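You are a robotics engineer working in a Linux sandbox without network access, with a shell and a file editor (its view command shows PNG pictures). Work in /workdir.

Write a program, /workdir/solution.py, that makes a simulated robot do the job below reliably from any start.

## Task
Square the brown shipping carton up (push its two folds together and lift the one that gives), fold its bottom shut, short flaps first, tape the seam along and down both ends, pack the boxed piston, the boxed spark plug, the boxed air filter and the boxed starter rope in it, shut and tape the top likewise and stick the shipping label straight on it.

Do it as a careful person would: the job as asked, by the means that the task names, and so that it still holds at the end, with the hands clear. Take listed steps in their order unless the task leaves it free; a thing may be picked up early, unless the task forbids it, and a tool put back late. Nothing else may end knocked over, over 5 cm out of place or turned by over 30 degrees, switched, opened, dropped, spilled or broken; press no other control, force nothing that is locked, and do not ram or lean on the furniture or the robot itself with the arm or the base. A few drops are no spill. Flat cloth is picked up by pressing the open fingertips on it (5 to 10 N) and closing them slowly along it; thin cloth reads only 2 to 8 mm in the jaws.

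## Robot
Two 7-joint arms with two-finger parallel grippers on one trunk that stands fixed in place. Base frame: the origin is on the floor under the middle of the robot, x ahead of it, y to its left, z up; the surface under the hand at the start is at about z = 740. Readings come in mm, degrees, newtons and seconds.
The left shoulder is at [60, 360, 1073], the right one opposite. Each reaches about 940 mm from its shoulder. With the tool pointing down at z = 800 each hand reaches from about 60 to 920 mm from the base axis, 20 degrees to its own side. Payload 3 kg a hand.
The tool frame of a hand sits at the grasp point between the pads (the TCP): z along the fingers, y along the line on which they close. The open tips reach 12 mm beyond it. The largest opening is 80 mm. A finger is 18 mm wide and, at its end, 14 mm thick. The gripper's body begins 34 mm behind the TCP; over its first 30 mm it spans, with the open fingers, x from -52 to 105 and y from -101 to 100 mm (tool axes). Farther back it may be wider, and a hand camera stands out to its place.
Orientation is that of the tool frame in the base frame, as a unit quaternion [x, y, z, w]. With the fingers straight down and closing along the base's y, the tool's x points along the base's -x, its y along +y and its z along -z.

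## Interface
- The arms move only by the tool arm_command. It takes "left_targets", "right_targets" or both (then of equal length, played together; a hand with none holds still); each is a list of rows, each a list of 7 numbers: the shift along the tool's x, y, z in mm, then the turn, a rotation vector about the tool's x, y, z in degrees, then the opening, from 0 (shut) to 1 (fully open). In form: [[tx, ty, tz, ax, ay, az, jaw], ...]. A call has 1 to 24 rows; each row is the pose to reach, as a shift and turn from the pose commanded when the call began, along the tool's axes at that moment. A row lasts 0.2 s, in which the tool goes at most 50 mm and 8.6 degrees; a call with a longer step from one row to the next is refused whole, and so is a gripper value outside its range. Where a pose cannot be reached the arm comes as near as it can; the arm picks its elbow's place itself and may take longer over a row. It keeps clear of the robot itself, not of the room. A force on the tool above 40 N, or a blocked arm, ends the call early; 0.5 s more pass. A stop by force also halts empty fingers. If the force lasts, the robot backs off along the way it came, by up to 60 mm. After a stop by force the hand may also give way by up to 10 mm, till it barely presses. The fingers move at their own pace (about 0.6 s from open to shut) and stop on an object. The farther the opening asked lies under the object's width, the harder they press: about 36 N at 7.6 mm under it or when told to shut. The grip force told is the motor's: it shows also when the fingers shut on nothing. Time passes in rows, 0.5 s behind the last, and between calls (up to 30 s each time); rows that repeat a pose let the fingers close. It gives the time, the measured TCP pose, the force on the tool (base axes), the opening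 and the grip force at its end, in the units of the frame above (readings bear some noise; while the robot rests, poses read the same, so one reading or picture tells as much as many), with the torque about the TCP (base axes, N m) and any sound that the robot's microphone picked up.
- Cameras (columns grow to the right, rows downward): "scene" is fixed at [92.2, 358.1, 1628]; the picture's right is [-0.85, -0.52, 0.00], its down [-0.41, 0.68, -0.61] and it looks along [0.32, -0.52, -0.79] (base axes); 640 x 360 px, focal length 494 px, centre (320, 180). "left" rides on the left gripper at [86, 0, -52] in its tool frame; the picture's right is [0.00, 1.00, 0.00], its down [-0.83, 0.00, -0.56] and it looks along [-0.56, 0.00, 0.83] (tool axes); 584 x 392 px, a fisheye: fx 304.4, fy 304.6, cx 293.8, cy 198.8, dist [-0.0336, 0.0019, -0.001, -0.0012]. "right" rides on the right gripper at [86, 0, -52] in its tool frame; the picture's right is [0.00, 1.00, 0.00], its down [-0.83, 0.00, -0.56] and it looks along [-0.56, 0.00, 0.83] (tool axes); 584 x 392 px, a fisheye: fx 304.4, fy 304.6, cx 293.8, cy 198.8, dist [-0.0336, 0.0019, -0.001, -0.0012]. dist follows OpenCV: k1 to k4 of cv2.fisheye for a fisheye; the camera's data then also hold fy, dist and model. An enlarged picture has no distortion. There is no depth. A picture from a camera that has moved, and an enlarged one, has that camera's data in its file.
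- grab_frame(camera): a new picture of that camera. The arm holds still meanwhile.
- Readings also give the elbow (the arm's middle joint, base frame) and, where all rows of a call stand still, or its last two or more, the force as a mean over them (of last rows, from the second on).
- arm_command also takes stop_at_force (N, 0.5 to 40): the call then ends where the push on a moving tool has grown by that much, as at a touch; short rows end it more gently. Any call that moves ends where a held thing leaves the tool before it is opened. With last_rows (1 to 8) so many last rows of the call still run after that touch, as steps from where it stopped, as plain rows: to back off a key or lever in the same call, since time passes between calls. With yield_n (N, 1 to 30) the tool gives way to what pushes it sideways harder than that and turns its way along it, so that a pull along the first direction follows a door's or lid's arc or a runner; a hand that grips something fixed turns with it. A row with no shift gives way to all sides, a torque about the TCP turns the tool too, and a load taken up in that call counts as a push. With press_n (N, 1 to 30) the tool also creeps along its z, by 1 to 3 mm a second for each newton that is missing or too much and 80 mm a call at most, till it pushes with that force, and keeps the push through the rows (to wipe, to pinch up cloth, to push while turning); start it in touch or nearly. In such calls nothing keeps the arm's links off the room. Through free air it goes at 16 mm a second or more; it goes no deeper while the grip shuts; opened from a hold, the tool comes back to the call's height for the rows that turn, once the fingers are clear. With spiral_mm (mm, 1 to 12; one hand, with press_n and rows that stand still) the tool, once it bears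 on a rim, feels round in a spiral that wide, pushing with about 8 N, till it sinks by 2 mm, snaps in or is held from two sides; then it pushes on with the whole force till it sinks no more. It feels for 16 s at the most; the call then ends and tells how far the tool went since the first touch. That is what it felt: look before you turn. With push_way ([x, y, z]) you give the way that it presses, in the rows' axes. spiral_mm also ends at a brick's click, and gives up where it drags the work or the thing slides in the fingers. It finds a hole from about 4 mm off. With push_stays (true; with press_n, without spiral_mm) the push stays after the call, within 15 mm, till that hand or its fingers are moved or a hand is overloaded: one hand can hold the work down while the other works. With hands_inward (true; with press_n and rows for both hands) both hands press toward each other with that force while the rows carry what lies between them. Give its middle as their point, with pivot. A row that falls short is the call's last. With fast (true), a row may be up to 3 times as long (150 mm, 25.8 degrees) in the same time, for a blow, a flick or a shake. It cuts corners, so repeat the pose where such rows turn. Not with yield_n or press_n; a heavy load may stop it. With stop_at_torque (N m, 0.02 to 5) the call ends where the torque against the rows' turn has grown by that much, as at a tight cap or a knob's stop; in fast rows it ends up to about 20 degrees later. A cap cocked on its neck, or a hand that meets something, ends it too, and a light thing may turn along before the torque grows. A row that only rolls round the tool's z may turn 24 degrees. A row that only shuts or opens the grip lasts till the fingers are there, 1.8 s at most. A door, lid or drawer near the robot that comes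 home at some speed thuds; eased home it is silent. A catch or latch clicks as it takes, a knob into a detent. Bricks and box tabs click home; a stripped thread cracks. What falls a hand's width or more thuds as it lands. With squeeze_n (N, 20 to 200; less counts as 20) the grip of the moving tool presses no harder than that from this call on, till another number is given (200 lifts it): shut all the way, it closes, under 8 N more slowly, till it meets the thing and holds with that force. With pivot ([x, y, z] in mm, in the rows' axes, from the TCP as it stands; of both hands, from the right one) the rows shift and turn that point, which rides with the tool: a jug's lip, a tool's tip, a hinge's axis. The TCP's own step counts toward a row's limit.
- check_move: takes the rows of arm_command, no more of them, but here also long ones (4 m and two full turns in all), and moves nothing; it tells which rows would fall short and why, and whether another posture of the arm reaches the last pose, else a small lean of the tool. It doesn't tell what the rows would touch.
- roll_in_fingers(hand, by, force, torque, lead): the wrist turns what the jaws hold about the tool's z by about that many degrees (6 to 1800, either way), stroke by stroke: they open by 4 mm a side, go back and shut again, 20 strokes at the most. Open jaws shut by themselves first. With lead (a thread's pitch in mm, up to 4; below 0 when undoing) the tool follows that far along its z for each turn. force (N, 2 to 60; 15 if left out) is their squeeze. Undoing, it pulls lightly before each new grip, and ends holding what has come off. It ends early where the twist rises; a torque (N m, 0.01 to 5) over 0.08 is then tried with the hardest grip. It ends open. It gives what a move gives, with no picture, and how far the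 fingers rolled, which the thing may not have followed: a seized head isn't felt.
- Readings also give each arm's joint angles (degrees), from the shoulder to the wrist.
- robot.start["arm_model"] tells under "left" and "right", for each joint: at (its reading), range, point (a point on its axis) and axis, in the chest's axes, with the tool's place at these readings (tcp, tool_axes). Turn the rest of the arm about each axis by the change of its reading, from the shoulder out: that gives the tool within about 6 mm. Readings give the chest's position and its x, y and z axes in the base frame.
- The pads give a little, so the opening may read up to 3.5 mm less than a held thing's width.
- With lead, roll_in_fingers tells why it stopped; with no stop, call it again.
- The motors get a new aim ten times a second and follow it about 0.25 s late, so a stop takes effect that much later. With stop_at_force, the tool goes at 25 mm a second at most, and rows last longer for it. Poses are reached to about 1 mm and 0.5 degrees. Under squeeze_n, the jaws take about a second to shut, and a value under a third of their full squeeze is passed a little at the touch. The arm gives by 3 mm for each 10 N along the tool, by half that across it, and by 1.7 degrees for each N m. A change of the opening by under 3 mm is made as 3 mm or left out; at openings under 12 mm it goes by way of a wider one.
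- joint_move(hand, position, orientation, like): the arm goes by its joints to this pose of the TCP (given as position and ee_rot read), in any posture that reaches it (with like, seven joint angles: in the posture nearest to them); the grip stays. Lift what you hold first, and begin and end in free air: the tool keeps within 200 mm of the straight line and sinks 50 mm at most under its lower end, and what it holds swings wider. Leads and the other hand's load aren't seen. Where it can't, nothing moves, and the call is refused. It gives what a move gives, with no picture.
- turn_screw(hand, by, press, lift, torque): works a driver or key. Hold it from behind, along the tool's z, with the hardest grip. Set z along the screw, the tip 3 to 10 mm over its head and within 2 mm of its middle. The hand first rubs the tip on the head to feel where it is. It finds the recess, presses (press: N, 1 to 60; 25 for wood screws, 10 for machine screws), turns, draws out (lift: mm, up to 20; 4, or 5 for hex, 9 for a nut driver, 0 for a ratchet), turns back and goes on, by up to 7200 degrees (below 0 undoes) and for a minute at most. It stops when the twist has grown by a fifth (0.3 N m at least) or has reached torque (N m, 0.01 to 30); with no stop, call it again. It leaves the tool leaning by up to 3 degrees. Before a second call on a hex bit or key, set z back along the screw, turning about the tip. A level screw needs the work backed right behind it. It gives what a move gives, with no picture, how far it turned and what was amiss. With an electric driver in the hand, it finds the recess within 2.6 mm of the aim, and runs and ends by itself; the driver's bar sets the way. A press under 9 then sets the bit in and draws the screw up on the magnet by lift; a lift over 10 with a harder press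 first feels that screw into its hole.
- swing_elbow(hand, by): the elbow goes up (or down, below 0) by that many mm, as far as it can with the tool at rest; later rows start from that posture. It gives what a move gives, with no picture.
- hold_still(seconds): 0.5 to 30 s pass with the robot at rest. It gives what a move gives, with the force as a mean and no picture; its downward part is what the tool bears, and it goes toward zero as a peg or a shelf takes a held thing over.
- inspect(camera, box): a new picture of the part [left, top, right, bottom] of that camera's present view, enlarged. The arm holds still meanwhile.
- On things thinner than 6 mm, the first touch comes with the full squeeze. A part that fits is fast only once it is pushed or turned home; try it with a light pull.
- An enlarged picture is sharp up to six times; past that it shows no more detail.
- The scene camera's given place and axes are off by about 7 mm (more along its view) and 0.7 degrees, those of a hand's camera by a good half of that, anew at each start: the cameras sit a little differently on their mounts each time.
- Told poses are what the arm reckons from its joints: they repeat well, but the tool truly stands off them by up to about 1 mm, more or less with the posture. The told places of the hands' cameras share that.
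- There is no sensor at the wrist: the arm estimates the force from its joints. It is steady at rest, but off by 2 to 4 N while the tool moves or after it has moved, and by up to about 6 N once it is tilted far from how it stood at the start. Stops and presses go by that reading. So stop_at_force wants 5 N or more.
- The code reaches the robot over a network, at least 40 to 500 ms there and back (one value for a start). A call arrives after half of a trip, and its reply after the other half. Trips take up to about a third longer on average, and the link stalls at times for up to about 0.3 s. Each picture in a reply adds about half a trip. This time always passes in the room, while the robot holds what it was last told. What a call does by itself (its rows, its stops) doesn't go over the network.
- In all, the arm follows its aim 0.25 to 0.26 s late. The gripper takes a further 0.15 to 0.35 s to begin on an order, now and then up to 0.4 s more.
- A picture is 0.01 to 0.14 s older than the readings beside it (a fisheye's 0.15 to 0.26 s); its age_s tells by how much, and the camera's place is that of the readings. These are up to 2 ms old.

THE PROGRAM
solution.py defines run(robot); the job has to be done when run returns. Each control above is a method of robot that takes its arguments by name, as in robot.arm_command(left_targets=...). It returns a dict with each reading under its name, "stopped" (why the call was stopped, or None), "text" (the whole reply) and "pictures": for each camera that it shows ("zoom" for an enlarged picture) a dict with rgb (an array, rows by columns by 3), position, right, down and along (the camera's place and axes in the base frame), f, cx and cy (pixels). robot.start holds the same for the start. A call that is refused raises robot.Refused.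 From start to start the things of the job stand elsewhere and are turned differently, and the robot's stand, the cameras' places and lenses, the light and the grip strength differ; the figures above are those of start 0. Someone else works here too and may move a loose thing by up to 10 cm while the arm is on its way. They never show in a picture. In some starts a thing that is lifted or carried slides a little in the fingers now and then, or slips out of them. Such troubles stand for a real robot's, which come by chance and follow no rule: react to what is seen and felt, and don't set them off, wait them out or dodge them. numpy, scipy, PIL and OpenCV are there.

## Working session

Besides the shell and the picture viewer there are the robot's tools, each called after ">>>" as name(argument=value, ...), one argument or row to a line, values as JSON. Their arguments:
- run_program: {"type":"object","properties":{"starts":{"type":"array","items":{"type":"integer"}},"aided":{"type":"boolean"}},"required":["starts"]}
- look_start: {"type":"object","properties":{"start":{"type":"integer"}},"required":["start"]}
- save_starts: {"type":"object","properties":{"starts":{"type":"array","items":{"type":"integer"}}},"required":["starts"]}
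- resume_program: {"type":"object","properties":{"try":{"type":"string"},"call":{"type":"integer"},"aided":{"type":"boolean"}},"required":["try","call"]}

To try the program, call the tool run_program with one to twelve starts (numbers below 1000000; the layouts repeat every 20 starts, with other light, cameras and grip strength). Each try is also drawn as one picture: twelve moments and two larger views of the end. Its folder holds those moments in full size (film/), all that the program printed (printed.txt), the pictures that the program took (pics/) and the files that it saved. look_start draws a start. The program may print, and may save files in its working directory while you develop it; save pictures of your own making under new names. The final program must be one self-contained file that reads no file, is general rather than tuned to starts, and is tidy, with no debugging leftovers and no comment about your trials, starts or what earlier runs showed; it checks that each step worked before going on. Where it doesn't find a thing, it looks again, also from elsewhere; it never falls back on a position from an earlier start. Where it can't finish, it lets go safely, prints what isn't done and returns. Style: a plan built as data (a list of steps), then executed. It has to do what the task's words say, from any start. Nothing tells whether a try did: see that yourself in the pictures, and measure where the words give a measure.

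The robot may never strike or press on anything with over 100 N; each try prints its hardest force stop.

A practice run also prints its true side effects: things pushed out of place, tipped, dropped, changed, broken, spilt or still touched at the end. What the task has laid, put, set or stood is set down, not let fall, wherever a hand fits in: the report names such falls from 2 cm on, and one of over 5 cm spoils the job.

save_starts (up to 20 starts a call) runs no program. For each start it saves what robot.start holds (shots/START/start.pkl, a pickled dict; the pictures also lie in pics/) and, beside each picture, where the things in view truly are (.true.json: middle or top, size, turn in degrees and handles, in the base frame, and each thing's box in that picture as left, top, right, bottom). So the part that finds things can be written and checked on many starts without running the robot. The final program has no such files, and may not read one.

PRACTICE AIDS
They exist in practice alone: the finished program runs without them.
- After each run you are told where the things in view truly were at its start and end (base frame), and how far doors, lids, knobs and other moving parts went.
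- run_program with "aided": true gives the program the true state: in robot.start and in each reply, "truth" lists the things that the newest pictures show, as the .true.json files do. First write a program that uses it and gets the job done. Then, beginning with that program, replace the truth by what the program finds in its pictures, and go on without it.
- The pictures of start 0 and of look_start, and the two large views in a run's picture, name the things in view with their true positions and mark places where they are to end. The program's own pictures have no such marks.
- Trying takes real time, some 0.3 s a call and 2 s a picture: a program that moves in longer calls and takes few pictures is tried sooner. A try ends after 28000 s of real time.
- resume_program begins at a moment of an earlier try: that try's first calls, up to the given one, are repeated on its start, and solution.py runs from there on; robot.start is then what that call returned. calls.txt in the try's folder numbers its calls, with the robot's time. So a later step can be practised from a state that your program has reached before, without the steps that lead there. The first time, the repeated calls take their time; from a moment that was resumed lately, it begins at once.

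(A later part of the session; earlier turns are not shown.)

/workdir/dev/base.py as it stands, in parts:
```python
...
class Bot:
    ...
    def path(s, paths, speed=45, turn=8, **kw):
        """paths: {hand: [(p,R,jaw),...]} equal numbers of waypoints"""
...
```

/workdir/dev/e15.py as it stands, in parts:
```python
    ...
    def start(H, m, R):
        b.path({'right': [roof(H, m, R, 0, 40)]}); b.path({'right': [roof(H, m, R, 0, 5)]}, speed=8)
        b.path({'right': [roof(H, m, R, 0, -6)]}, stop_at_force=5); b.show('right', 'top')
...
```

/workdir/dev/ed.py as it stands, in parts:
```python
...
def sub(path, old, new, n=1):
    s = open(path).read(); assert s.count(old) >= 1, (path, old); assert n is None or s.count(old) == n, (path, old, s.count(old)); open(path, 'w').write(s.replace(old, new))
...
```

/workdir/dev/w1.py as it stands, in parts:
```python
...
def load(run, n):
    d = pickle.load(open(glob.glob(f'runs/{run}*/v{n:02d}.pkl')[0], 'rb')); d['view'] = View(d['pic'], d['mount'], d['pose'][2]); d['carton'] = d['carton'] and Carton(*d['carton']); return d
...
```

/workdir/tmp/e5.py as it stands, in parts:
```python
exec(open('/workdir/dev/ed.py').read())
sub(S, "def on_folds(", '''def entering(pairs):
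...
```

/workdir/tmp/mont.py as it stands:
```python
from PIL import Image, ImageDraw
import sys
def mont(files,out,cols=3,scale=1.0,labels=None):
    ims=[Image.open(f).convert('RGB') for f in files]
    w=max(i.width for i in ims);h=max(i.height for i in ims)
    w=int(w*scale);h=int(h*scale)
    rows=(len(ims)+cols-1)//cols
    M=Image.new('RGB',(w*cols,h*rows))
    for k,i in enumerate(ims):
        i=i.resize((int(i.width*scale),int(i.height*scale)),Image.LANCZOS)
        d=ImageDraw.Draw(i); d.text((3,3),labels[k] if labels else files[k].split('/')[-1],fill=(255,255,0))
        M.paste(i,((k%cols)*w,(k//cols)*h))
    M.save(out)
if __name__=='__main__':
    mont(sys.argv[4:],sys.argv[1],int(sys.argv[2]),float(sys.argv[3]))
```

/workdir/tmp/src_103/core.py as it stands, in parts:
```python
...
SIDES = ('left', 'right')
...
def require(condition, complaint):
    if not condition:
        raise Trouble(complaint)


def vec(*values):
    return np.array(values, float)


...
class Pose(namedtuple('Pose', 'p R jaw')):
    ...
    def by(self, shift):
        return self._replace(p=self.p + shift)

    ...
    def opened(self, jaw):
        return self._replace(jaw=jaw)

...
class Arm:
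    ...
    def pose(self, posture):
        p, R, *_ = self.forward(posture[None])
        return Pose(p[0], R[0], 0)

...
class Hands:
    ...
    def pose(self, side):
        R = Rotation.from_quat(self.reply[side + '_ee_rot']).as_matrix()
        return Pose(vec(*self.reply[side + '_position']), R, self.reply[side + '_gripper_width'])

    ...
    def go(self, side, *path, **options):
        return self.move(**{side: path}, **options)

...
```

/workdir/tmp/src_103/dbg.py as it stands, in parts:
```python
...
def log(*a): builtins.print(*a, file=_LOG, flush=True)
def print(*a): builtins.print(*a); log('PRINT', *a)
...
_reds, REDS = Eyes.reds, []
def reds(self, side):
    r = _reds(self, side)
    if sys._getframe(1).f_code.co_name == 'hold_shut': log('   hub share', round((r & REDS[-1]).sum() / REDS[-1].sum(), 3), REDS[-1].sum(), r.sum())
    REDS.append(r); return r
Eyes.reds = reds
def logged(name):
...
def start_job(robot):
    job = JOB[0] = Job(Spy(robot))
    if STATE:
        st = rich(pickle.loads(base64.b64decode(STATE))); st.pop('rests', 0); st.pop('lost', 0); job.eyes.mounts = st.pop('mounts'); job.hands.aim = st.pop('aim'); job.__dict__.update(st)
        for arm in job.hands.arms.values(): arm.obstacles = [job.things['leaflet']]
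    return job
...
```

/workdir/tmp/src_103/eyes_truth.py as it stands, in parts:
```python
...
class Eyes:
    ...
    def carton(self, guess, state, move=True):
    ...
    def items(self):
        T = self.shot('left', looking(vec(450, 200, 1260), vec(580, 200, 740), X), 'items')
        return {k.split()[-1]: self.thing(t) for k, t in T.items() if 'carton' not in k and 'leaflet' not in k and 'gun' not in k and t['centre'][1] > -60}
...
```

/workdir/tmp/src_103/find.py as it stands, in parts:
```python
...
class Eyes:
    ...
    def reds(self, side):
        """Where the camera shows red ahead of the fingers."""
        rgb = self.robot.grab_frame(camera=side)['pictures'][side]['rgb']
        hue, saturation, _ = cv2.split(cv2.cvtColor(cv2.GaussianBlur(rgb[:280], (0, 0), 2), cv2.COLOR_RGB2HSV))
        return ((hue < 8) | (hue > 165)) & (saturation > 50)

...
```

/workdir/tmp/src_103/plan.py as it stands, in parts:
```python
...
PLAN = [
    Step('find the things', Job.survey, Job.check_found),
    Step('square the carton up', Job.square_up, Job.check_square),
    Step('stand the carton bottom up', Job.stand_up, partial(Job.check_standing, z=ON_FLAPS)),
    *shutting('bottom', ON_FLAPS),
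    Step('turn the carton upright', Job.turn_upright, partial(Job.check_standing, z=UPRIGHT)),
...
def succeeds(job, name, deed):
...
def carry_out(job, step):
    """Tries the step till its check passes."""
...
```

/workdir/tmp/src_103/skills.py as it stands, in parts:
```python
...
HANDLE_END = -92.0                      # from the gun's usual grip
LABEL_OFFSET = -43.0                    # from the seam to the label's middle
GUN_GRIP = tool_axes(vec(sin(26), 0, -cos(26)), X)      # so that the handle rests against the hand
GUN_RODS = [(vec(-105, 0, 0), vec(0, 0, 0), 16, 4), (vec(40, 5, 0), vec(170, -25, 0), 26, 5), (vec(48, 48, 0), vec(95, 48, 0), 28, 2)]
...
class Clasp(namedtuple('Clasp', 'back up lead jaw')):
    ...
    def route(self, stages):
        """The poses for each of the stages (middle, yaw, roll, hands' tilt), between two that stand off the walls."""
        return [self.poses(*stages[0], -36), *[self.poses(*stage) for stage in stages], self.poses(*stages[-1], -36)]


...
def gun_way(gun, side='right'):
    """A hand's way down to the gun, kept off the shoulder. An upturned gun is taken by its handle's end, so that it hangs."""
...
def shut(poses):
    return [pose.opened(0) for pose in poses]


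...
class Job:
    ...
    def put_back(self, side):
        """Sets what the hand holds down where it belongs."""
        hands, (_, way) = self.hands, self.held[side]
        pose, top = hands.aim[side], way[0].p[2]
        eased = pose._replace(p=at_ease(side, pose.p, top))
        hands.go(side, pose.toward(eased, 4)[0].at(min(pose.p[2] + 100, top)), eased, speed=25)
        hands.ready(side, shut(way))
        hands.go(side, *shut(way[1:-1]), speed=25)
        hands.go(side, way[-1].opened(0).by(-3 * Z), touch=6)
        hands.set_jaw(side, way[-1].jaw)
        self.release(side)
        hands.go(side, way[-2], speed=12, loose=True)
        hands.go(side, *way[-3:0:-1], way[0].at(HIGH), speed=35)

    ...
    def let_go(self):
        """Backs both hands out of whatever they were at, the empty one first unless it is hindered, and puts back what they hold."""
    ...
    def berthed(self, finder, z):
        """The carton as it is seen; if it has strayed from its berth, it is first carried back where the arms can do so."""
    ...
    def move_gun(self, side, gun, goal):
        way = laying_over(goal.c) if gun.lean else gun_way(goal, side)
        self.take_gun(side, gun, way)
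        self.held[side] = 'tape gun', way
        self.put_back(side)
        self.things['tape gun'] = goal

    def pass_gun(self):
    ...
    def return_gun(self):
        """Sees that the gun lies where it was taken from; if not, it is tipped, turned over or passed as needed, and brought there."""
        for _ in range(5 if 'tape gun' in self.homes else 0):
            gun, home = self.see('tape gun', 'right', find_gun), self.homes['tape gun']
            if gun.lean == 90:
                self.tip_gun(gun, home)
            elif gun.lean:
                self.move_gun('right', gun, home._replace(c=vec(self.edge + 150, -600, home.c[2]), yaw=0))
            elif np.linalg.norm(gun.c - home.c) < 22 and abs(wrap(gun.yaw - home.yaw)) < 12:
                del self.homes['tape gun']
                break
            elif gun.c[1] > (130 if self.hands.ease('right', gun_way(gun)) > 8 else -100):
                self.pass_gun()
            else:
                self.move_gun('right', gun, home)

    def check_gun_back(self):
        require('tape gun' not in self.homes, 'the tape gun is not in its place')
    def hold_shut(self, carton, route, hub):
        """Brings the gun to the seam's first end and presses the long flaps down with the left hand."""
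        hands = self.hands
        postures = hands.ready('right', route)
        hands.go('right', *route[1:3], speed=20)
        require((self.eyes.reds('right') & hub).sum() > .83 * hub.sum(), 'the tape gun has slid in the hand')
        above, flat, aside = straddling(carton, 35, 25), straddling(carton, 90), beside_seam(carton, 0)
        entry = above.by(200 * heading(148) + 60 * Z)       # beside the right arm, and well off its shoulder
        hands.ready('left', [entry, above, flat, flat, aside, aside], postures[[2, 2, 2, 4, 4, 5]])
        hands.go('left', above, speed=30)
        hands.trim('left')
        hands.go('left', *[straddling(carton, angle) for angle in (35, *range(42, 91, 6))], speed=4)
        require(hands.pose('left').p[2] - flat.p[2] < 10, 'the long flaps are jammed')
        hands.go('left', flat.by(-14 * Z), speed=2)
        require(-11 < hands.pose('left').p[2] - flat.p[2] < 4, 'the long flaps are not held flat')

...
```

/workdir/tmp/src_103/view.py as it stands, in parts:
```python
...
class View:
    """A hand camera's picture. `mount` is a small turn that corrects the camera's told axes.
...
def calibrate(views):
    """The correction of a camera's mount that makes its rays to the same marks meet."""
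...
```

```bash
cd /workdir; sed -n '300,356p;429,484p' src/skills.py; sed -n '/^class Eyes/,$p' src/find.py
```

```text
                print(f'A hand is hindered: {trouble}.')

    def see_carton(self, finder, z=TABLE):
        if self.sight[0] is not finder or self.sight[1] is not self.hands.reply:
            self.park('left')
            self.carton = self.eyes.find('carton', 'right', finder, self.carton._replace(c=level(self.carton.c, z)), height=1300)
            self.sight = (finder, self.hands.reply)
        return self.carton

    def see(self, name, side, finder):
        self.park(SIDES[side == 'left'])
        self.things[name] = self.eyes.find(name, side, finder, self.things[name])
        return self.things[name]

    def clutter(self, but=None):
        return [part for name, thing in self.things.items() if name != but
                for part in ([thing.part(*part) for part in PARTS[name]] if name in PARTS else [thing])]

    # ------------------------------------------------------------ surveying

    def survey(self):
        """Finds the table's edge and everything on the table."""
        eyes = self.eyes
        right, left = eyes.scan('right'), eyes.scan('left')
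        edge = self.edge = find_table_edge([right[2], left[2]])
        searches = [('carton', 'right', right[2:3], find_tube, Carton(vec(edge + 170, -180, TABLE), 280), 240),
                    ('tape gun', 'right', right[3:], find_gun, Thing(vec(edge + 180, -500, TABLE + 29), 0, np.zeros(3)), 150),
                    ('label', 'left', left[2:], find_label, Thing(vec(edge + 330, 170, TABLE + FEEDER[2]), 270, LABEL), 300)]
        searches += [(name, 'left', left[::2], partial(find_box, name), Thing(vec(edge + 230, 170, TABLE), 0, size), 300)
                     for name, (size, *_) in BOXES.items()]
        searches += [('leaflet', 'right', right[:3], find_leaflet, Thing(vec(edge + 510, -220, TABLE + 133), 270, LEAFLET, -27), 240)]
        for name, side, views, finder, guess, reach in searches:
            self.park(SIDES[side == 'left'])
            self.things[name] = finder(views, guess, reach) or eyes.find(name, side, finder, guess, reach)
        self.carton = self.things.pop('carton')
        for arm in self.hands.arms.values():
            arm.obstacles = [self.things['leaflet']]

    def check_found(self):
        require(self.things.keys() == {*BOXES, *PARTS, 'leaflet'}, 'not all things are found')

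    def choose_berth(self):
        """Where the carton is worked on: within easy reach, and with room for the hands at both its ends and at the gun and the label."""
        x, y, yaw = (np.interp(self.edge, (230, 330, 430), values) for values in ((452, 498, 532), (-200, -200, -180), (250, 241, 236)))
        easiest, clutter = Carton(vec(x, y, UPRIGHT), yaw), self.clutter()
        gun, label = self.homes.get('tape gun', self.things['tape gun']), self.things['label']
        fetching = np.vstack([hand_points(gun_way(gun)[-1]), hand_points(label_way(label)[1])])

        def merit(place):
            hands = [hand_points(pose) for pose in TURNING_OVER.poses(place.c, place.yaw, 180, 118, -36)]
            room = min(clearance(clutter, np.vstack(hands)), clearance(clutter, place.box.points()) - 20, clearance([place.box], fetching))
            return min(room, 15) - np.linalg.norm(place.c - easiest.c) / 10

        self.berth = max((easiest._replace(c=easiest.c + vec(x, y, 0)) for x in (-15, 0, 15) for y in range(-45, 76, 15)), key=merit)

    # ------------------------------------------------------------ squaring

    # ------------------------------------------------------------ carrying the carton

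    def transport(self, clasp, stages):
        """Clasps the carton by its end walls, carries it through the stages and lets go."""
        hands, (wide, *pairs, free) = self.hands, clasp.route(stages)
        self.approach([wide, *pairs, free])
        hands.both(wide, speed=15)
        unloaded = hands.force('left') - hands.force('right')
        hands.both(pairs[0], speed=4)
        require((unloaded - hands.force('left') + hands.force('right')) @ heading(stages[0][1]) > 10, 'the carton is not between the hands')
        try:
            hands.both(*pairs[1:-1], speed=14, spin=5)
        except Trouble:
            hands.both([hands.aim[side].at(TABLE + 35) for side in SIDES], touch=8)
            raise
        self.carton = Carton(*stages[-1][:2])
        hands.both(pairs[-1], speed=4)
        hands.both(free, speed=6)
        self.withdraw(*SIDES)

    def stand_up(self):
        """Stands the tube on its top flaps at the berth."""
        self.choose_berth()
        tube, goal, yaw = self.see_carton(find_tube), level(self.berth.c, ON_FLAPS), self.berth.yaw
        self.transport(STANDING_UP, [(tube.c + lift * Z, tube.yaw, 0, 45) for lift in (0, 70)] + [
            (goal + lift * Z, yaw, roll, tilt) for lift, roll, tilt in ((55, 25, 55), (55, 60, 70), (35, 90, 82), (10, 90, 82), (-1, 90, 82))])

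    def turn_upright(self):
        """Rolls the carton over, onto its taped bottom."""
        self.choose_berth()
        carton, goal, yaw = self.see_carton(find_shut_carton, ON_FLAPS), self.berth.c, self.berth.yaw
        if gapes(self.eyes.views['right'], carton):
            self.carton = Carton(level(carton.c, UPRIGHT), carton.yaw)
            return
        self.transport(TURNING_OVER, [(carton.c + lift * Z, carton.yaw, 0, 47) for lift in (0, 40)]
                       + [(level(goal, ON_FLAPS + 55), yaw, roll, 55 + roll / 3) for roll in range(0, 181, 30)]
                       + [(goal + lift * Z, yaw, 180, 118) for lift in (10, -1)])

    def berthed(self, finder, z):
        """The carton as it is seen; if it has strayed from its berth, it is first carried back where the arms can do so."""
        carton, goal = self.see_carton(finder, z), self.berth._replace(c=level(self.berth.c, z))
        if np.linalg.norm(carton.c - goal.c) > 35 or abs(wrap(carton.yaw - goal.yaw)) > 9:
            stages = [(at.c + lift * Z, at.yaw, 0, 43) for at, lift in ((carton, 0), (carton, 15), (goal, 15), (goal, 8), (goal, -1))]
            ease, clasp = max((min(map(self.hands.ease, SIDES, entering(clasp.route(stages)))), clasp) for clasp in (SHIFTING, SHIFTING._replace(lead=25)))
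            if ease > 0:
                self.transport(clasp, stages)
                self.carton = goal._replace(flaps=carton.flaps)
        return self.see_carton(finder, z)

    def check_standing(self, z):
        require(abs(self.carton.c[2] - z) < 5, 'the carton has not been turned')
        carton = self.see_carton(find_carton, z)
        require(gapes(self.eyes.views['right'], carton), 'the carton is not open at the top')

    # ------------------------------------------------------------ flaps

class Eyes:
    """Takes pictures with the hands' cameras."""

    def __init__(self, robot, hands):
        self.robot, self.hands = robot, hands
        self.mounts = {side: np.zeros(3) for side in SIDES}
        self.views = {}

    def view(self, side):
        """What the camera shows from where the hand is."""
        self.robot.hold_still(seconds=.5)
        picture = self.robot.grab_frame(camera=side)['pictures'][side]
        self.views[side] = View(picture, self.mounts[side], self.hands.pose(side).jaw)
        return self.views[side]

    def reds(self, side):
        """Where the camera shows red ahead of the fingers."""
        rgb = self.robot.grab_frame(camera=side)['pictures'][side]['rgb']
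        hue, saturation, _ = cv2.split(cv2.cvtColor(cv2.GaussianBlur(rgb[:280], (0, 0), 2), cv2.COLOR_RGB2HSV))
        return ((hue < 8) | (hue > 165)) & (saturation > 50)

    def look(self, side, eye, target, down=X):
        self.hands.ready(side, [looking(eye, target, down)])
        return self.view(side)

    def scan(self, side):
        """Views of one hand's half of the table; the first two, turned against each other, show how the camera sits."""
        k = 1 if side == 'left' else -1
        middle, wide, outer = vec(500, k * 280, TABLE), vec(560, k * 200, TABLE), vec(660, 170, TABLE) if k > 0 else vec(560, -490, TABLE)
        views = [self.look(side, level(middle, HIGH), middle, heading(yaw)) for yaw in (70, -70)]
        views += [self.look(side, level(wide - 120 * X, 1260), wide), self.look(side, level(outer - 80 * X, HIGH), outer)]
        self.mounts[side] = calibrate(views)
        self.hands.ready(side, [PARKED[side]])
        return [View(view.picture, self.mounts[side]) for view in views]

    def viewpoints(self, side, target, height):
        """Views of the target, one after the other: from above, then from elsewhere."""
        for offset in (vec(-50, 0, 0), vec(-90, 130, 0), vec(-90, -130, 0)):
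            try:
                yield self.look(side, at_ease(side, target + offset, height), target)
            except Trouble as trouble:
                print(f'No view from there: {trouble}.')

    def find(self, name, side, finder, guess, reach=30, height=1220):
        """Looks for a thing where it is expected, then farther afield and from elsewhere."""
        views = []
        for view in self.viewpoints(side, guess.c, height):
            views.append(view)
            thing = finder([view], guess, reach)
            if not thing or abs(thing.c - guess.c)[:2].max() > .9 * reach:
                thing = finder(views[-2:], guess, max(reach, 150)) or thing
            if thing:
                return thing
        raise Trouble(f'the {name} is not to be seen')
```

```bash
cd /workdir; ls runs/093_start711 | head -5; cat > solution.py <<'E'
import numpy as np
def show(r):
    t = r.get('truth')
    if isinstance(t, dict): t = t['things']
    for x in t or []:
        if 'gun' in x['name'] or x['name'].endswith('wall') or x['name'].endswith('carton'): print(x['name'], x.get('centre'), x.get('yaw'), x.get('tilt'))
def run(robot):
    for k in ('right_position', 'right_ee_rot', 'right_wrist_force', 'right_gripper_width', 'left_position'): print(k, robot.start.get(k))
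    show(robot.grab_frame(camera='scene'))
    robot.grab_frame(camera='right'); robot.grab_frame(camera='left')
E
```

```text
calls.txt
film
film.png
hold_shut19.png
hold_shut43.png
```

>>> resume_program(
  try="103_start1011",
  call=456,
  aided=true,
)

```text
start 1011: the program ran to its end; ended at 933 s after 3 calls; force stops 0; side effects: parcel gun is still touched; picture: runs/104_start1011/film.png
truly, at the start (base frame, mm): brown shipping carton middle [543.0, 16.0, 742.0], turned -73.0 degrees; boxed piston middle [728.0, 46.0, 768.0], turned 156.0 degrees; brown shipping carton inside top [500.0, 3.0, 828.0], turned -73.0 degrees; boxed spark plug middle [396.0, 196.0, 753.0], turned -42.0 degrees; boxed air filter middle [530.0, 336.0, 757.0], turned -47.0 degrees; boxed starter rope middle [552.0, 210.0, 755.0], turned -86.0 degrees; shipping label middle [665.0, 265.0, 815.0], turned -100.0 degrees; label feeder middle [691.0, 260.0, 777.0], turned -100.0 degrees; brown shipping carton front bottom flap middle [453.0, -12.0, 742.0], turned to 0.0 degrees (shut 90.0, open 0.0); brown shipping carton left bottom flap middle [446.0, 23.0, 749.0], turned to 0.0 degrees (shut 90.0, open 0.0); brown shipping carton back bottom flap middle [502.0, -174.0, 752.0], turned to 0.0 degrees (shut 90.0, open 0.0); brown shipping carton left wall middle [532.0, 49.0, 749.0], turned to 2.0 degrees (shut 90.0, open 0.0); brown shipping carton back wall middle [592.0, -147.0, 752.0], turned to 178.0 degrees (shut 90.0, open 0.0); brown shipping carton front top flap middle [632.0, 43.0, 742.0], turned to 0.0 degrees (shut 90.0, open 0.0); brown shipping carton left top flap middle [618.0, 75.0, 749.0], turned to 0.0 degrees (shut 90.0, open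 0.0); brown shipping carton back top flap middle [682.0, -120.0, 752.0], turned to 0.0 degrees (shut 90.0, open 0.0)
truly, at the end (base frame, mm): brown shipping carton middle [553.0, -291.0, 792.0], turned -116.0 degrees; boxed air filter middle [512.0, -270.0, 786.0], turned -28.0 degrees; shipping label middle [665.0, 265.0, 815.0], turned -100.0 degrees; red tape gun middle [579.0, -30.0, 852.0], turned -130.0 degrees; brown shipping carton left wall middle [528.0, -146.0, 792.0], turned to 87.9 degrees (shut 90.0, open 0.0); brown shipping carton left top flap middle [511.0, -185.0, 839.0], turned to 90.2 degrees (shut 90.0, open 0.0); brown shipping carton front top flap middle [523.0, -276.0, 870.0], turned to 51.6 degrees (shut 90.0, open 0.0); brown shipping carton back top flap middle [426.0, -234.0, 870.0], turned to 52.0 degrees (shut 90.0, open 0.0); label feeder middle [691.0, 260.0, 777.0], turned -100.0 degrees; brown shipping carton back wall middle [395.0, -219.0, 792.0], turned to 92.1 degrees (shut 90.0, open 0.0); carton leaflet middle [914.0, -200.0, 873.0], turned -87.0 degrees; brown shipping carton right top flap middle [438.0, -325.0, 839.0], turned to 89.6 degrees (shut 90.0, open 0.0); brown shipping carton right bottom flap middle [438.0, -325.0, 745.0], turned to 89.7 degrees (shut 90.0, open 0.0)
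truly, parts that move: brown shipping carton front bottom flap turns from 90 (shut) to 0 (open) degrees: 0 at the start, -1.7 to 90.3 on the way, 90 at the end; brown shipping carton left bottom flap turns from 90 (shut) to 0 (open) degrees: 0 at the start, 0 to 158.2 on the way, 89.7 at the end; brown shipping carton back bottom flap turns from 90 (shut) to 0 (open) degrees: 0 at the start, -1.5 to 90.3 on the way, 90 at the end; brown shipping carton left wall turns from 90 (shut) to 0 (open) degrees: 2 at the start, 2 to 135 on the way, 87.9 at the end; brown shipping carton back wall turns from 90 (shut) to 0 (open) degrees: 178 at the start, 45 to 178 on the way, 92.1 at the end; brown shipping carton front top flap turns from 90 (shut) to 0 (open) degrees: 0 at the start, -2.8 to 88.7 on the way, 51.6 at the end; brown shipping carton left top flap turns from 90 (shut) to 0 (open) degrees: 0 at the start, -0.5 to 154.2 on the way, 90.2 at the end; brown shipping carton back top flap turns from 90 (shut) to 0 (open) degrees: 0 at the start, -3.6 to 89.3 on the way, 52 at the end
right_position [611.6, 3.2, 973.6]
right_ee_rot [0.805, -0.24, -0.529, -0.121]
right_wrist_force [2.5, 8.3, 23.5]
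right_gripper_width 33.4
left_position [430.0, 300.2, 1129.7]
brown shipping carton [553.0, -291.0, 792.0] -116.0 90
red tape gun [579.0, -30.0, 852.0] -130.0 90
brown shipping carton left wall [529.0, -146.0, 792.0] None None
brown shipping carton back wall [395.0, -219.0, 792.0] None None
```

```bash
cd /workdir; ls runs/104_start1011/pics | tail; python3 tmp/mont.py tmp/a.png 2 1.1 $(ls runs/104_start1011/pics/*.png | tail -3) runs/103_start1011/film/10_868s.png; ls runs/093_start711/s*.pkl | tail -3
```

```text
510_right.json
510_right.png
511_scene.json
511_scene.png
512_right.json
512_right.png
513_left.json
513_left.png
runs/093_start711/s20.pkl
runs/093_start711/s21.pkl
runs/093_start711/s22.pkl
```

View /workdir/tmp/a.png

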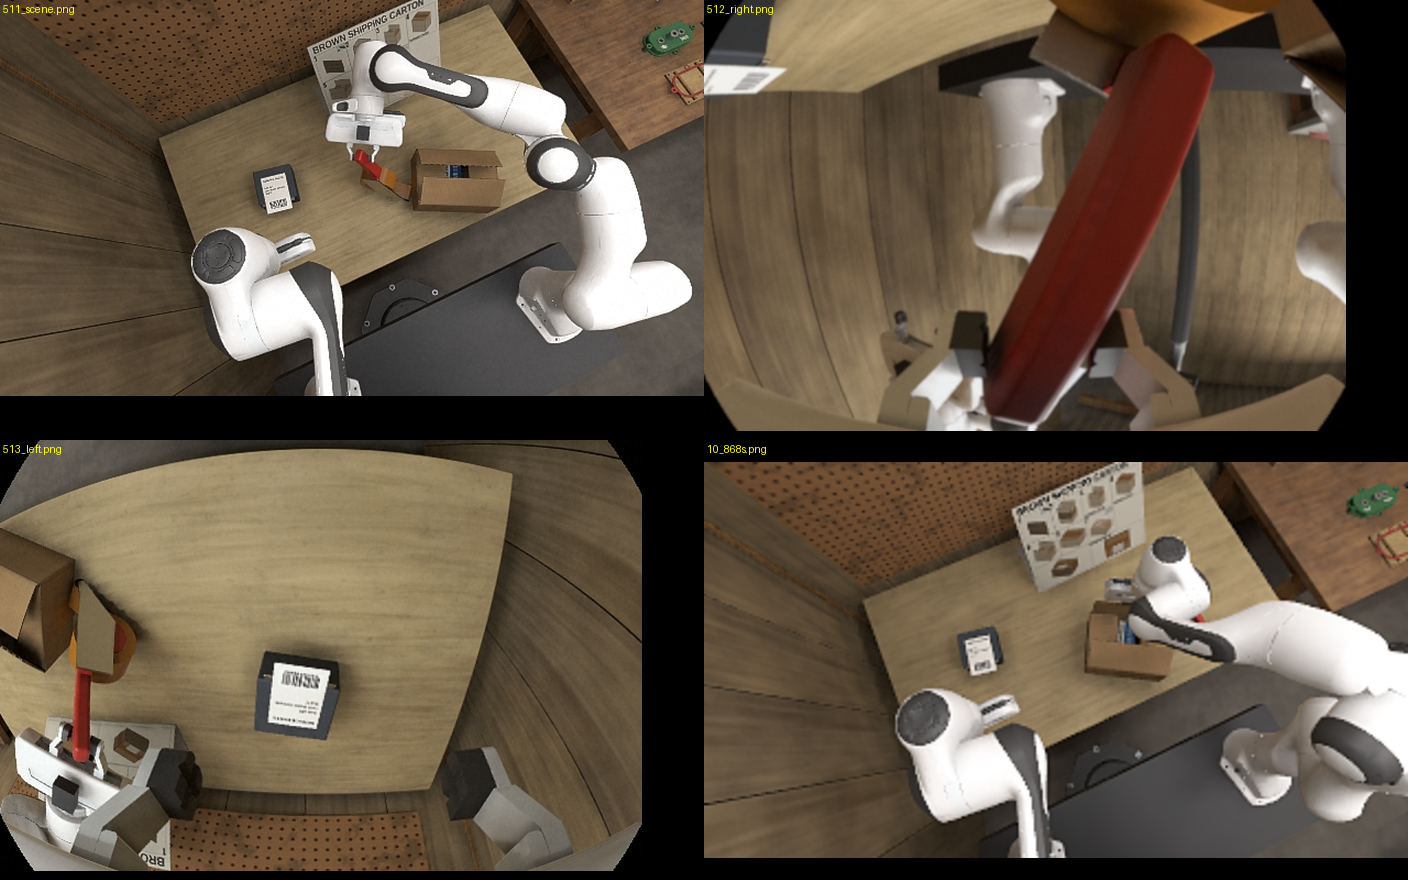

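```bash
cd /workdir; grep -n "def find_folded_carton" -A6 src/find.py; cat > tmp/e1.py <<'E'
exec(open('/workdir/dev/ed.py').read())
sub(S, '''LABEL_OFFSET = -43.0 ''', '''SPARE_Y = -600.0                        # out here the table has room for the gun, wherever the carton has strayed
LABEL_OFFSET = -43.0 ''')
sub(S, '''        """Sets what the hand holds down where it belongs."""
        hands, (_, way) = self.hands, self.held[side]
''', '''        """Sets what the hand holds down where it belongs. A gun that meets something there is bound for the spare place."""
        hands, (name, way) = self.hands, self.held[side]
''')
sub(S, '''        hands.go(side, *shut(way[1:-1]), speed=25)
        hands.go(side, way[-1].opened(0).by(-3 * Z), touch=6)
''', '''        try:
            hands.go(side, way[1].opened(0), speed=25)
            hands.go(side, *shut(way[2:-1]), speed=12)
        except Trouble:
            if side == 'right':
                aside = (SPARE_Y - way[-1].p[1]) * Y
                self.held[side] = name, [pose.by(aside) for pose in way]
                self.things[name] = self.things[name]._replace(c=self.things[name].c + aside)
            raise
        hands.go(side, way[-1].opened(0).by(-3 * Z), touch=6)
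''')
sub(S, '''        self.held[side] = 'tape gun', way
        self.put_back(side)
        self.things['tape gun'] = goal
''', '''        self.held[side], self.things['tape gun'] = ('tape gun', way), goal
        self.put_back(side)
''')
sub(S, "home._replace(c=vec(self.edge + 150, -600, home.c[2]), yaw=0))", "home._replace(c=vec(self.edge + 150, SPARE_Y, home.c[2]), yaw=0))")
sub(S, '''            else:
                self.move_gun('right', gun, home)
''', '''            else:
                if gun.c[1] < SPARE_Y + 45:         # the carton may stand in the gun's place
                    self.berthed(find_folded_carton, self.carton.c[2])
                self.move_gun('right', gun, home)
''')
sub(S, '''        hands.go('right', *route[1:3], speed=20)
        require((self.eyes.reds('right') & hub).sum() > .83 * hub.sum(), 'the tape gun has slid in the hand')
''', '''        for pose in route[1:3]:
            hands.go('right', pose, speed=20)
            require((self.eyes.reds('right') & hub).sum() > .83 * hub.sum(), 'the tape gun has slid in the hand')
''')
sub(D, '''    if sys._getframe(1).f_code.co_name == 'hold_shut': log('   hub share', round((r & REDS[-1]).sum() / REDS[-1].sum(), 3), REDS[-1].sum(), r.sum())
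    REDS.append(r); return r''', '''    if sys._getframe(1).f_code.co_name == 'hold_shut': log('   hub share', round((r & REDS[-1]).sum() / REDS[-1].sum(), 3), REDS[-1].sum(), r.sum())
    else: REDS.append(r)
    return r''')
E
python3 tmp/e1.py; python3 - <<'E'
import pickle
c, st = pickle.load(open('/workdir/runs/093_start711/s18.pkl','rb'))
for k,v in st.items(): print(k, str(v)[:400])
E
ls runs/103_start1011/pics/*.png | head -12; grep -n "def calibrate" -A22 src/*.py; grep -n "^class View" -A22 src/view.py
```

```text
40:def find_folded_carton(views, guess, reach):
41-    """The carton with all upper flaps folded, whether the long ones have sprung back or not."""
42-    return find_carton(views, guess, reach) or find_shut_carton(views, guess, reach)
43-
44-
45-def find_standing_gun(views, guess, reach):
46-    """The roll of a tape gun that stands on its edge, turned the way the gun points."""
edge 326.0
berth ('Carton', (array([ 496.16, -155.  ,  792.  ]), np.float64(241.36), 0, ()))
carton ('Carton', (array([ 489.38644063, -157.47790096,  792.        ]), np.float64(235.9134909874899), np.float64(0.8537808201979256), (np.float64(80.51402922543838), np.float64(89.25625844177549), np.float64(39.17329259934118), np.float64(39.41879893208114))))
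things {'tape gun': ('Thing', (array([ 510.08470097, -424.60491547,  769.        ]), np.float64(1.5367814856936222), array([0., 0., 0.]), 0)), 'label': ('Thing', (array([663.10121498, 265.79647175, 815.        ]), np.float64(260.4539933110633), array([ 76., 114.,   0.]), 0)), 'leaflet': ('Thing', (array([ 899.35994818, -204.83882938,  873.        ]), np.float64(273.5183918503236), array([420.,   4., 296.
held {}
lost {}
stacks {-1: np.float64(86.0), 1: np.float64(60.0)}
mounts {'left': array([-0.08212206, -0.10599588,  0.10038152]), 'right': array([-0.56234895,  0.26900241,  0.41336282])}
aim {'left': ('Pose', (array([ 430.,  300., 1130.]), array([[-1.,  0.,  0.],
       [ 0.,  1.,  0.],
       [ 0.,  0., -1.]]), 80)), 'right': ('Pose', (array([ 486.65017114, -155.49791855, 1213.20720906]), array([[-8.78171720e-01, -4.82548246e-17, -4.78345514e-01],
       [ 3.79349783e-18,  1.00000000e+00, -4.01828187e-17],
       [ 4.78345514e-01,  0.00000000e+00, -8.78171720e-01]]), 80))}
runs/103_start1011/pics/000_left.png
runs/103_start1011/pics/000_right.png
runs/103_start1011/pics/000_scene.png
runs/103_start1011/pics/003_right.png
runs/103_start1011/pics/007_right.png
runs/103_start1011/pics/010_right.png
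runs/103_start1011/pics/014_right.png
runs/103_start1011/pics/019_left.png
runs/103_start1011/pics/023_left.png
runs/103_start1011/pics/026_left.png
runs/103_start1011/pics/030_left.png
runs/103_start1011/pics/035_right.png
src/view.py:97:def calibrate(views):
src/view.py-98-    """The correction of a camera's mount that makes its rays to the same marks meet."""
src/view.py-99-    plan = floor_plan((150, 950), (views[0].p[1] - 400, views[0].p[1] + 400), TABLE + 20, 1.25)
src/view.py-100-    found, pairs = [], []
src/view.py-101-    for view in views:
src/view.py-102-        grey = np.clip(view.at(view.colour[..., 0], plan) * 110 - 380, 0, 255).astype(np.uint8)
src/view.py-103-        usable = cv2.erode(view.at(view.usable, plan).astype(np.uint8), np.ones((15, 15)))
src/view.py-104-        marks, looks = cv2.SIFT_create(1500, contrastThreshold=.01).detectAndCompute(grey, usable)
src/view.py-105-        if len(marks) < 20:
src/view.py-106-            raise Trouble('a camera shows too little')
src/view.py-107-        found.append((view, plan[0, 0] + 1.25 * np.array([(mark.pt[1] - .25, mark.pt[0] - .25, 0) for mark in marks]), looks))
src/view.py-108-    for (view, spots, looks), (other, other_spots, other_looks) in combinations(found, 2):
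src/view.py-109-        unlike = cdist(looks, other_looks) + 1e3 * (cdist(spots, other_spots) > 70)
src/view.py-110-        best, second = np.sort(unlike, 1)[:, :2].T
src/view.py-111-        sure = (best < .7 * second) & (best < 250)
src/view.py-112-        pairs.append(((view, spots[sure]), (other, other_spots[unlike.argmin(1)[sure]])))
src/view.py-113-
src/view.py-114-    def misses(mount):
src/view.py-115-        gaps = [mount / .4]
src/view.py-116-        for pair in pairs:
src/view.py-117-            rays = [(spots - view.p) @ view.R @ view.axes(mount).T for view, spots in pair]
src/view.py-118-            slopes = [ray[:, :2] / ray[:, 2:] for ray in rays]
src/view.py-119-            hits = [view.p[:2] + slope * (TABLE + 20 - view.p[2]) for (view, _), slope in zip(pair, slopes)]
30:class View:
31-    """A hand camera's picture. `mount` is a small turn that corrects the camera's told axes.
32-
33-    `tone` holds brightness, redness and blueness against the table's wood; `edges` the edges' strength and direction.
34-    """
35-
36-    def __init__(self, picture, mount, jaw=80):
37-        self.picture, self.p = picture, vec(*picture['position'])
38-        self.R = self.axes(mount)
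39-        red, green, blue = np.moveaxis(np.log(picture['rgb'].astype(np.float32) + 12), 2, 0)
40-        self.colour = np.dstack([(red + green + blue) / 3, red - green, blue - green])
41-        gap = max(0, 1.4 * jaw - 22)
42-        half = np.array([(228, 4), (284, 100), (284, 320), (221, 320), (gap + 76, 260), (gap, 260), (gap, 362)])
43-        clear_of_fingers = np.vstack([half, half[::-1] * (-1, 1)]) + (picture['cx'], 0)
44-        self.usable = cv2.fillPoly(np.zeros_like(red), [np.int32(clear_of_fingers)], 1)
45-        tone = blurred(self.colour, 1)
46-        wood = tone[(self.usable > 0) & (tone[..., 0] > 4.4) & (abs(tone[..., 2] + .35) < .25)]
47-        require(len(wood), 'a camera does not show the table')
48-        wood = wood[abs(wood[:, 2] - np.percentile(wood[:, 2], 35, method='nearest')) < .08]
49-        self.tone = tone - np.median(wood[wood[:, 1] <= np.percentile(wood[:, 1], 40)], 0)
50-        smooth = blurred(self.colour * np.float32([1, 3, 1.5]), 1.2)
51-        du, dv = (cv2.Sobel(smooth, -1, *order, scale=1 / 8) for order in ((1, 0), (0, 1)))
52-        steep = np.sqrt((du * du + dv * dv).sum(2))
```

```bash
cd /workdir; cat runs/103_start1011/pics/003_right.json | head -c 600; echo; cat > tmp/x1011.py <<'E'
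def run(robot):
    job = start_job(robot)
    job.eyes.mounts = {'left': vec(*MOUNTS[0]), 'right': vec(*MOUNTS[1])}
    h = job.hands
    h.aim = {s: h.pose(s) for s in SIDES}; h.aim['right'] = h.aim['right'].opened(0); h.aim['left'] = h.aim['left'].opened(80)
    gun = job.things['tape gun']; job.homes['tape gun'] = gun; job.held['right'] = 'tape gun', gun_way(gun)
    h.arms['right'].load = [(a @ GUN_GRIP, b @ GUN_GRIP, radius, n) for a, b, radius, n in GUN_RODS]
    job.let_go()
    log('held', list(job.held))
    succeeds(job, 'check', PLAN[18].check)
    for i, step in list(enumerate(PLAN))[18:]:
        log(f'== {i} {step.name} [{job.hands.robot.t:.0f}s]')
        if not carry_out(job, step): print('GAVE UP', step.name); return
    print('done')
E
src/mk -f; python3 - <<'E'
import json, numpy as np, sys
from PIL import Image
sys.path.insert(0, '/workdir')
import solution as s
def pic(n):
    d = json.load(open(f'/workdir/runs/103_start1011/pics/{n}.json')); d['rgb'] = np.array(Image.open(f'/workdir/runs/103_start1011/pics/{n}.png').convert('RGB')); return d
m = [s.calibrate([s.View(pic(n), np.zeros(3)) for n in ns]).round(3).tolist() for ns in (['019_left','023_left','026_left','030_left'], ['003_right','007_right','010_right','014_right'])]
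print(m)
open('/workdir/tmp/x1011.py','a').write(f'MOUNTS = {m}\n')
E
src/mk 093_start711 18 -x tmp/x1011.py
```

```text
{"position": [499.9, -281.0, 1130.6], "right": [-0.9394, 0.343, 0.0033], "down": [0.343, 0.9394, -0.0005], "along": [-0.0033, 0.0007, -1.0], "f": 304.4, "cx": 293.8, "cy": 198.8, "fy": 304.6, "dist": [-0.0336, 0.0019, -0.001, -0.0012], "model": "fisheye", "age_s": 0.185}
ok 1800 lines
[[-0.221, 0.294, 0.231], [-0.11, -0.138, -0.253]]
resume 093_start711 398
ok 1946 lines
```

>>> resume_program(
  try="103_start1011",
  call=456,
  aided=true,
)

```text
start 1011: the program ran to its end; ended at 1362 s after 197 calls; force stops 1, the hardest at 52 N; side effects: none; picture: runs/105_start1011/film.png
truly, at the start (base frame, mm): brown shipping carton middle [543.0, 16.0, 742.0], turned -73.0 degrees; boxed piston middle [728.0, 46.0, 768.0], turned 156.0 degrees; brown shipping carton inside top [500.0, 3.0, 828.0], turned -73.0 degrees; boxed spark plug middle [396.0, 196.0, 753.0], turned -42.0 degrees; boxed air filter middle [530.0, 336.0, 757.0], turned -47.0 degrees; boxed starter rope middle [552.0, 210.0, 755.0], turned -86.0 degrees; shipping label middle [665.0, 265.0, 815.0], turned -100.0 degrees; label feeder middle [691.0, 260.0, 777.0], turned -100.0 degrees; brown shipping carton front bottom flap middle [453.0, -12.0, 742.0], turned to 0.0 degrees (shut 90.0, open 0.0); brown shipping carton left bottom flap middle [446.0, 23.0, 749.0], turned to 0.0 degrees (shut 90.0, open 0.0); brown shipping carton back bottom flap middle [502.0, -174.0, 752.0], turned to 0.0 degrees (shut 90.0, open 0.0); brown shipping carton left wall middle [532.0, 49.0, 749.0], turned to 2.0 degrees (shut 90.0, open 0.0); brown shipping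 carton back wall middle [592.0, -147.0, 752.0], turned to 178.0 degrees (shut 90.0, open 0.0); brown shipping carton front top flap middle [632.0, 43.0, 742.0], turned to 0.0 degrees (shut 90.0, open 0.0); brown shipping carton left top flap middle [618.0, 75.0, 749.0], turned to 0.0 degrees (shut 90.0, open 0.0); brown shipping carton back top flap middle [682.0, -120.0, 752.0], turned to 0.0 degrees (shut 90.0, open 0.0)
truly, at the end (base frame, mm): brown shipping carton middle [575.0, -195.0, 792.0], turned -119.0 degrees; shipping label middle [462.0, -136.0, 845.0], turned 150.0 degrees; red tape gun middle [553.0, -407.0, 769.0], turned 1.0 degrees; brown shipping carton right top flap middle [458.0, -223.0, 839.0], turned to 90.1 degrees (shut 90.0, open 0.0); brown shipping carton right wall middle [438.0, -261.0, 792.0], turned to 87.9 degrees (shut 90.0, open 0.0); label feeder middle [691.0, 260.0, 777.0], turned -100.0 degrees
truly, parts that move: brown shipping carton front bottom flap turns from 90 (shut) to 0 (open) degrees: 0 at the start, 0 to 90 on the way, 90 at the end; brown shipping carton left bottom flap turns from 90 (shut) to 0 (open) degrees: 0 at the start, 0 to 89.7 on the way, 89.7 at the end; brown shipping carton back bottom flap turns from 90 (shut) to 0 (open) degrees: 0 at the start, 0 to 0 on the way, 0 at the end; brown shipping carton left wall turns from 90 (shut) to 0 (open) degrees: 2 at the start, 2 to 87.9 on the way, 87.9 at the end; brown shipping carton back wall turns from 90 (shut) to 0 (open) degrees: 178 at the start, 92.1 to 178 on the way, 92.1 at the end; brown shipping carton front top flap turns from 90 (shut) to 0 (open) degrees: 0 at the start, 0 to 90.3 on the way, 90.2 at the end; brown shipping carton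 left top flap turns from 90 (shut) to 0 (open) degrees: 0 at the start, 0 to 90.2 on the way, 90.1 at the end; brown shipping carton back top flap turns from 90 (shut) to 0 (open) degrees: 0 at the start, 0 to 90.3 on the way, 90.2 at the end
A hand is hindered: stopped in row 6 (right hand): the force on the tool passed its limit at 52 N (the readings are from after the stop); the commanded pose is now the measured one.
Trying to check: the seam is not taped.
done
```

```bash
cd /workdir; grep -v "^  \. " runs/105_start1011/log.txt | cut -c1-190 | head -70
```

```text
   STOP #7 stopped in row 6 (right hand): the force on the tool passed its limit at 52 N (the readings are from after the stop); the commanded pose is now the measured one
PRINT A hand is hindered: stopped in row 6 (right hand): the force on the tool passed its limit at 52 N (the readings are from after the stop); the commanded pose is now the measured one.
   jm right [-133.   51.  126.  118.  -39.   70. -180.] like [-124.   60.  126.]
held []
   jm right [ 18.   3.   3.  92.  10. 112.  22.] like [19.  3.  1.]
   v01 shut_carton .08,.56 NONE  0s
   v01 shut_carton .21,.96 [ 472.  -251.2] 242.6 err [0.  1.8] 0.6 skew 1 [81. 89. 39. 39.] |  -118 90 bt=52 ft=52 lt=90 lw=88 rt=90 0s
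   v01 taped 0.25
   @ ['check_taped', 'require']
PRINT Trying to check: the seam is not taped.
== 18 tape the top [987s]
   v02 gun .10,1.00/.10,1.00/.03,1.00 NONE  1s
   v02 gun .10,1.00/.72,1.00/.39,1.00 [ 600.4 -597.9] 0.4 err [-2.8 -0.4] -0.6 1s
   v03 carton .20,.95/.27,1.00 [ 471.6 -252.1] 241.8 err [-0.4  0.9] -0.2 skew 2 [81. 80. 53. 52.] |  -118 90 bt=52 ft=52 lt=90 lw=88 rt=90 1s
   jm right [-49. -36.  27. 140.  16.  74. -83.] like [-53. -38.  30.]
   jm right [ 10.   4.  11.  91.  10. 112.  22.] like [19.  4.  1.]
   MOVED boxed air filter [ 509. -269.  787.] [535.0, -172.0, 787.0] -31.0 0
   MOVED boxed starter rope [ 442. -231.  816.] [468.0, -132.0, 816.0] 59.0 4
   v04 carton .19,.95/.26,.99 [ 498.1 -154. ] 241.0 err [0.1 1. ] -0.0 skew 2 [81. 81. 53. 52.] |  -119 90 bt=52 ft=52 lt=90 lw=88 rt=90 1s
   jm right [  72.  -53.  -65.  104.  -51.   75. -172.] like [ 73. -54. -65.]
   v05 gun .36,1.00/.36,1.00/.37,1.00 NONE  1s
   v05 gun .29,1.00/.29,1.00/.31,1.00 NONE  1s
   v05 gun .62,1.00/.62,1.00/.41,1.00 [ 603.8 -602.8] 0.6 err [ 0.6 -5.2] -0.4 1s
   MOVED red tape gun [ 641. -580.  769.] [640.0, -580.0, 1270.0] 0.0 0
   gun in hand (array([39.5, 17.5,  0.6]), 0.0, 0) False
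   jm right [  2.   0.  -8. 106.  -3. 101.  -6.] like [-6.  0. -1.]
   MOVED red tape gun [ 640. -580. 1270.] [550.0, -407.0, 769.0] 1.0 0
   v06 gun .73,1.00/.73,1.00/.38,1.00 [ 512.  -425.3] 0.8 err [-1.2 -0.7] -0.2 1s
   v07 carton .18,.95/.26,.99 [ 498.3 -153.7] 240.6 err [0.3 1.3] -0.4 skew 2 [81. 81. 52. 52.] |  -119 90 bt=52 ft=52 lt=90 lw=88 rt=90 1s
   v08 gun .74,1.00/.74,1.00/.38,1.00 [ 512.2 -425. ] 0.9 err [-1.  -0.5] -0.1 1s
   jm right [-112.   62.  135.  126.  -53.   81. -150.] like [-114.   60.  135.]
   v09 gun .38,1.00/.38,1.00/.37,1.00 NONE  1s
   v09 gun .31,1.00/.31,1.00/.33,1.00 NONE  1s
   v09 gun .62,1.00/.62,1.00/.41,1.00 [ 513.9 -429.3] 0.5 err [ 0.7 -4.8] -0.5 1s
   MOVED red tape gun [ 551. -406.  769.] [551.0, -407.0, 1270.0] 1.0 0
   gun in hand (array([39.6, 17.1,  0.1]), 1.0, 0) False
   jm right [-31.  46.  90.  88.  18.  94. -90.] like [-31.  46.  90.]
   MOVED red tape gun [ 551. -407. 1270.] [516.0, 94.0, 1034.0] -177.0 90
   hub share 0.99 53560 53952
   MOVED red tape gun [ 516.   94. 1034.] [604.0, 27.0, 924.0] -177.0 90
   hub share 0.991 53560 53831
   jm left [-39.  23.  98. 143. -29.  21.  -6.] like [-39.  23.  98.]
   gun in hand (array([39.5, 17.5, -0. ]), -176.0, 90) [('left wall', [-121.0, 0.0])]
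   > #104 heard: rip, rip, rip
   > #105 heard: rip
   > #110 heard: rip
   > #113 heard: rip, rip, rip
   > #114 heard: rip, rip
   > #117 heard: rip
   > #119 heard: rip
   > #120 heard: snap, rip
   > #122 heard: snap
   MOVED red tape gun [604.  27. 924.] [398.0, -341.0, 1051.0] 61.0 90
   gun in hand (array([40.6, 17.5, -0.3]), 61.0, 90) False
   jm right [ 17.   5.   3.  90.  10. 113.  22.] like [19.  5.  1.]
   v10 shut_carton .22,.99 [ 498.7 -154.3] 241.0 err [0.7 0.7] -0.0 skew 2 [81. 81. 52. 52.] |  -119 90 bt=90 ft=90 lt=90 lw=88 rt=90 0s
   v10 taped 1.0
   MOVED red tape gun [ 398. -341. 1051.] [553.0, -407.0, 769.0] 1.0 0
   v11 taped 1.0
   v12 taped 1.0
== 19 have the tape gun back in its place [1246s]
   v13 gun .73,1.00/.73,1.00/.37,1.00 [ 514.5 -425.6] 0.3 err [-1.7 -1.1] -0.7 1s
== 20 lay the label on [1252s]
   v14 shut_carton .22,.99 [ 498.6 -154.3] 240.6 err [0.8 0.7] -0.4 skew 2 [81. 81. 52. 52.] |  -119 90 bt=90 ft=90 lt=90 lw=88 rt=90 rw=88 0s
   v15 label .71,.95 [663.5 264.4] 261.2 err [-1.5 -0.6] 1.2 0s
   jm left [  22.   -7.  -13.  141. -112.   23. -157.] like [ 26.  -7. -17.]
   jm left [  2. -33.   6. 142.   4.  71.   6.] like [  2. -33.   6.]
   MOVED shipping label [665. 265. 815.] [462.0, -136.0, 845.0] 150.0 0
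   v16 shut_carton .26,.90 [ 498.4 -154.2] 240.5 err [0.4 0.8] -0.5 skew 2 [81. 81. 52. 52.] |  -119 90 bt=90 ft=90 lt=90 lw=88 rt=90 rw=88 0s
   v16 label .74,.98 [ 461.4 -135.1] 330.8 err [-0.6  0.9] 0.8 0s
```

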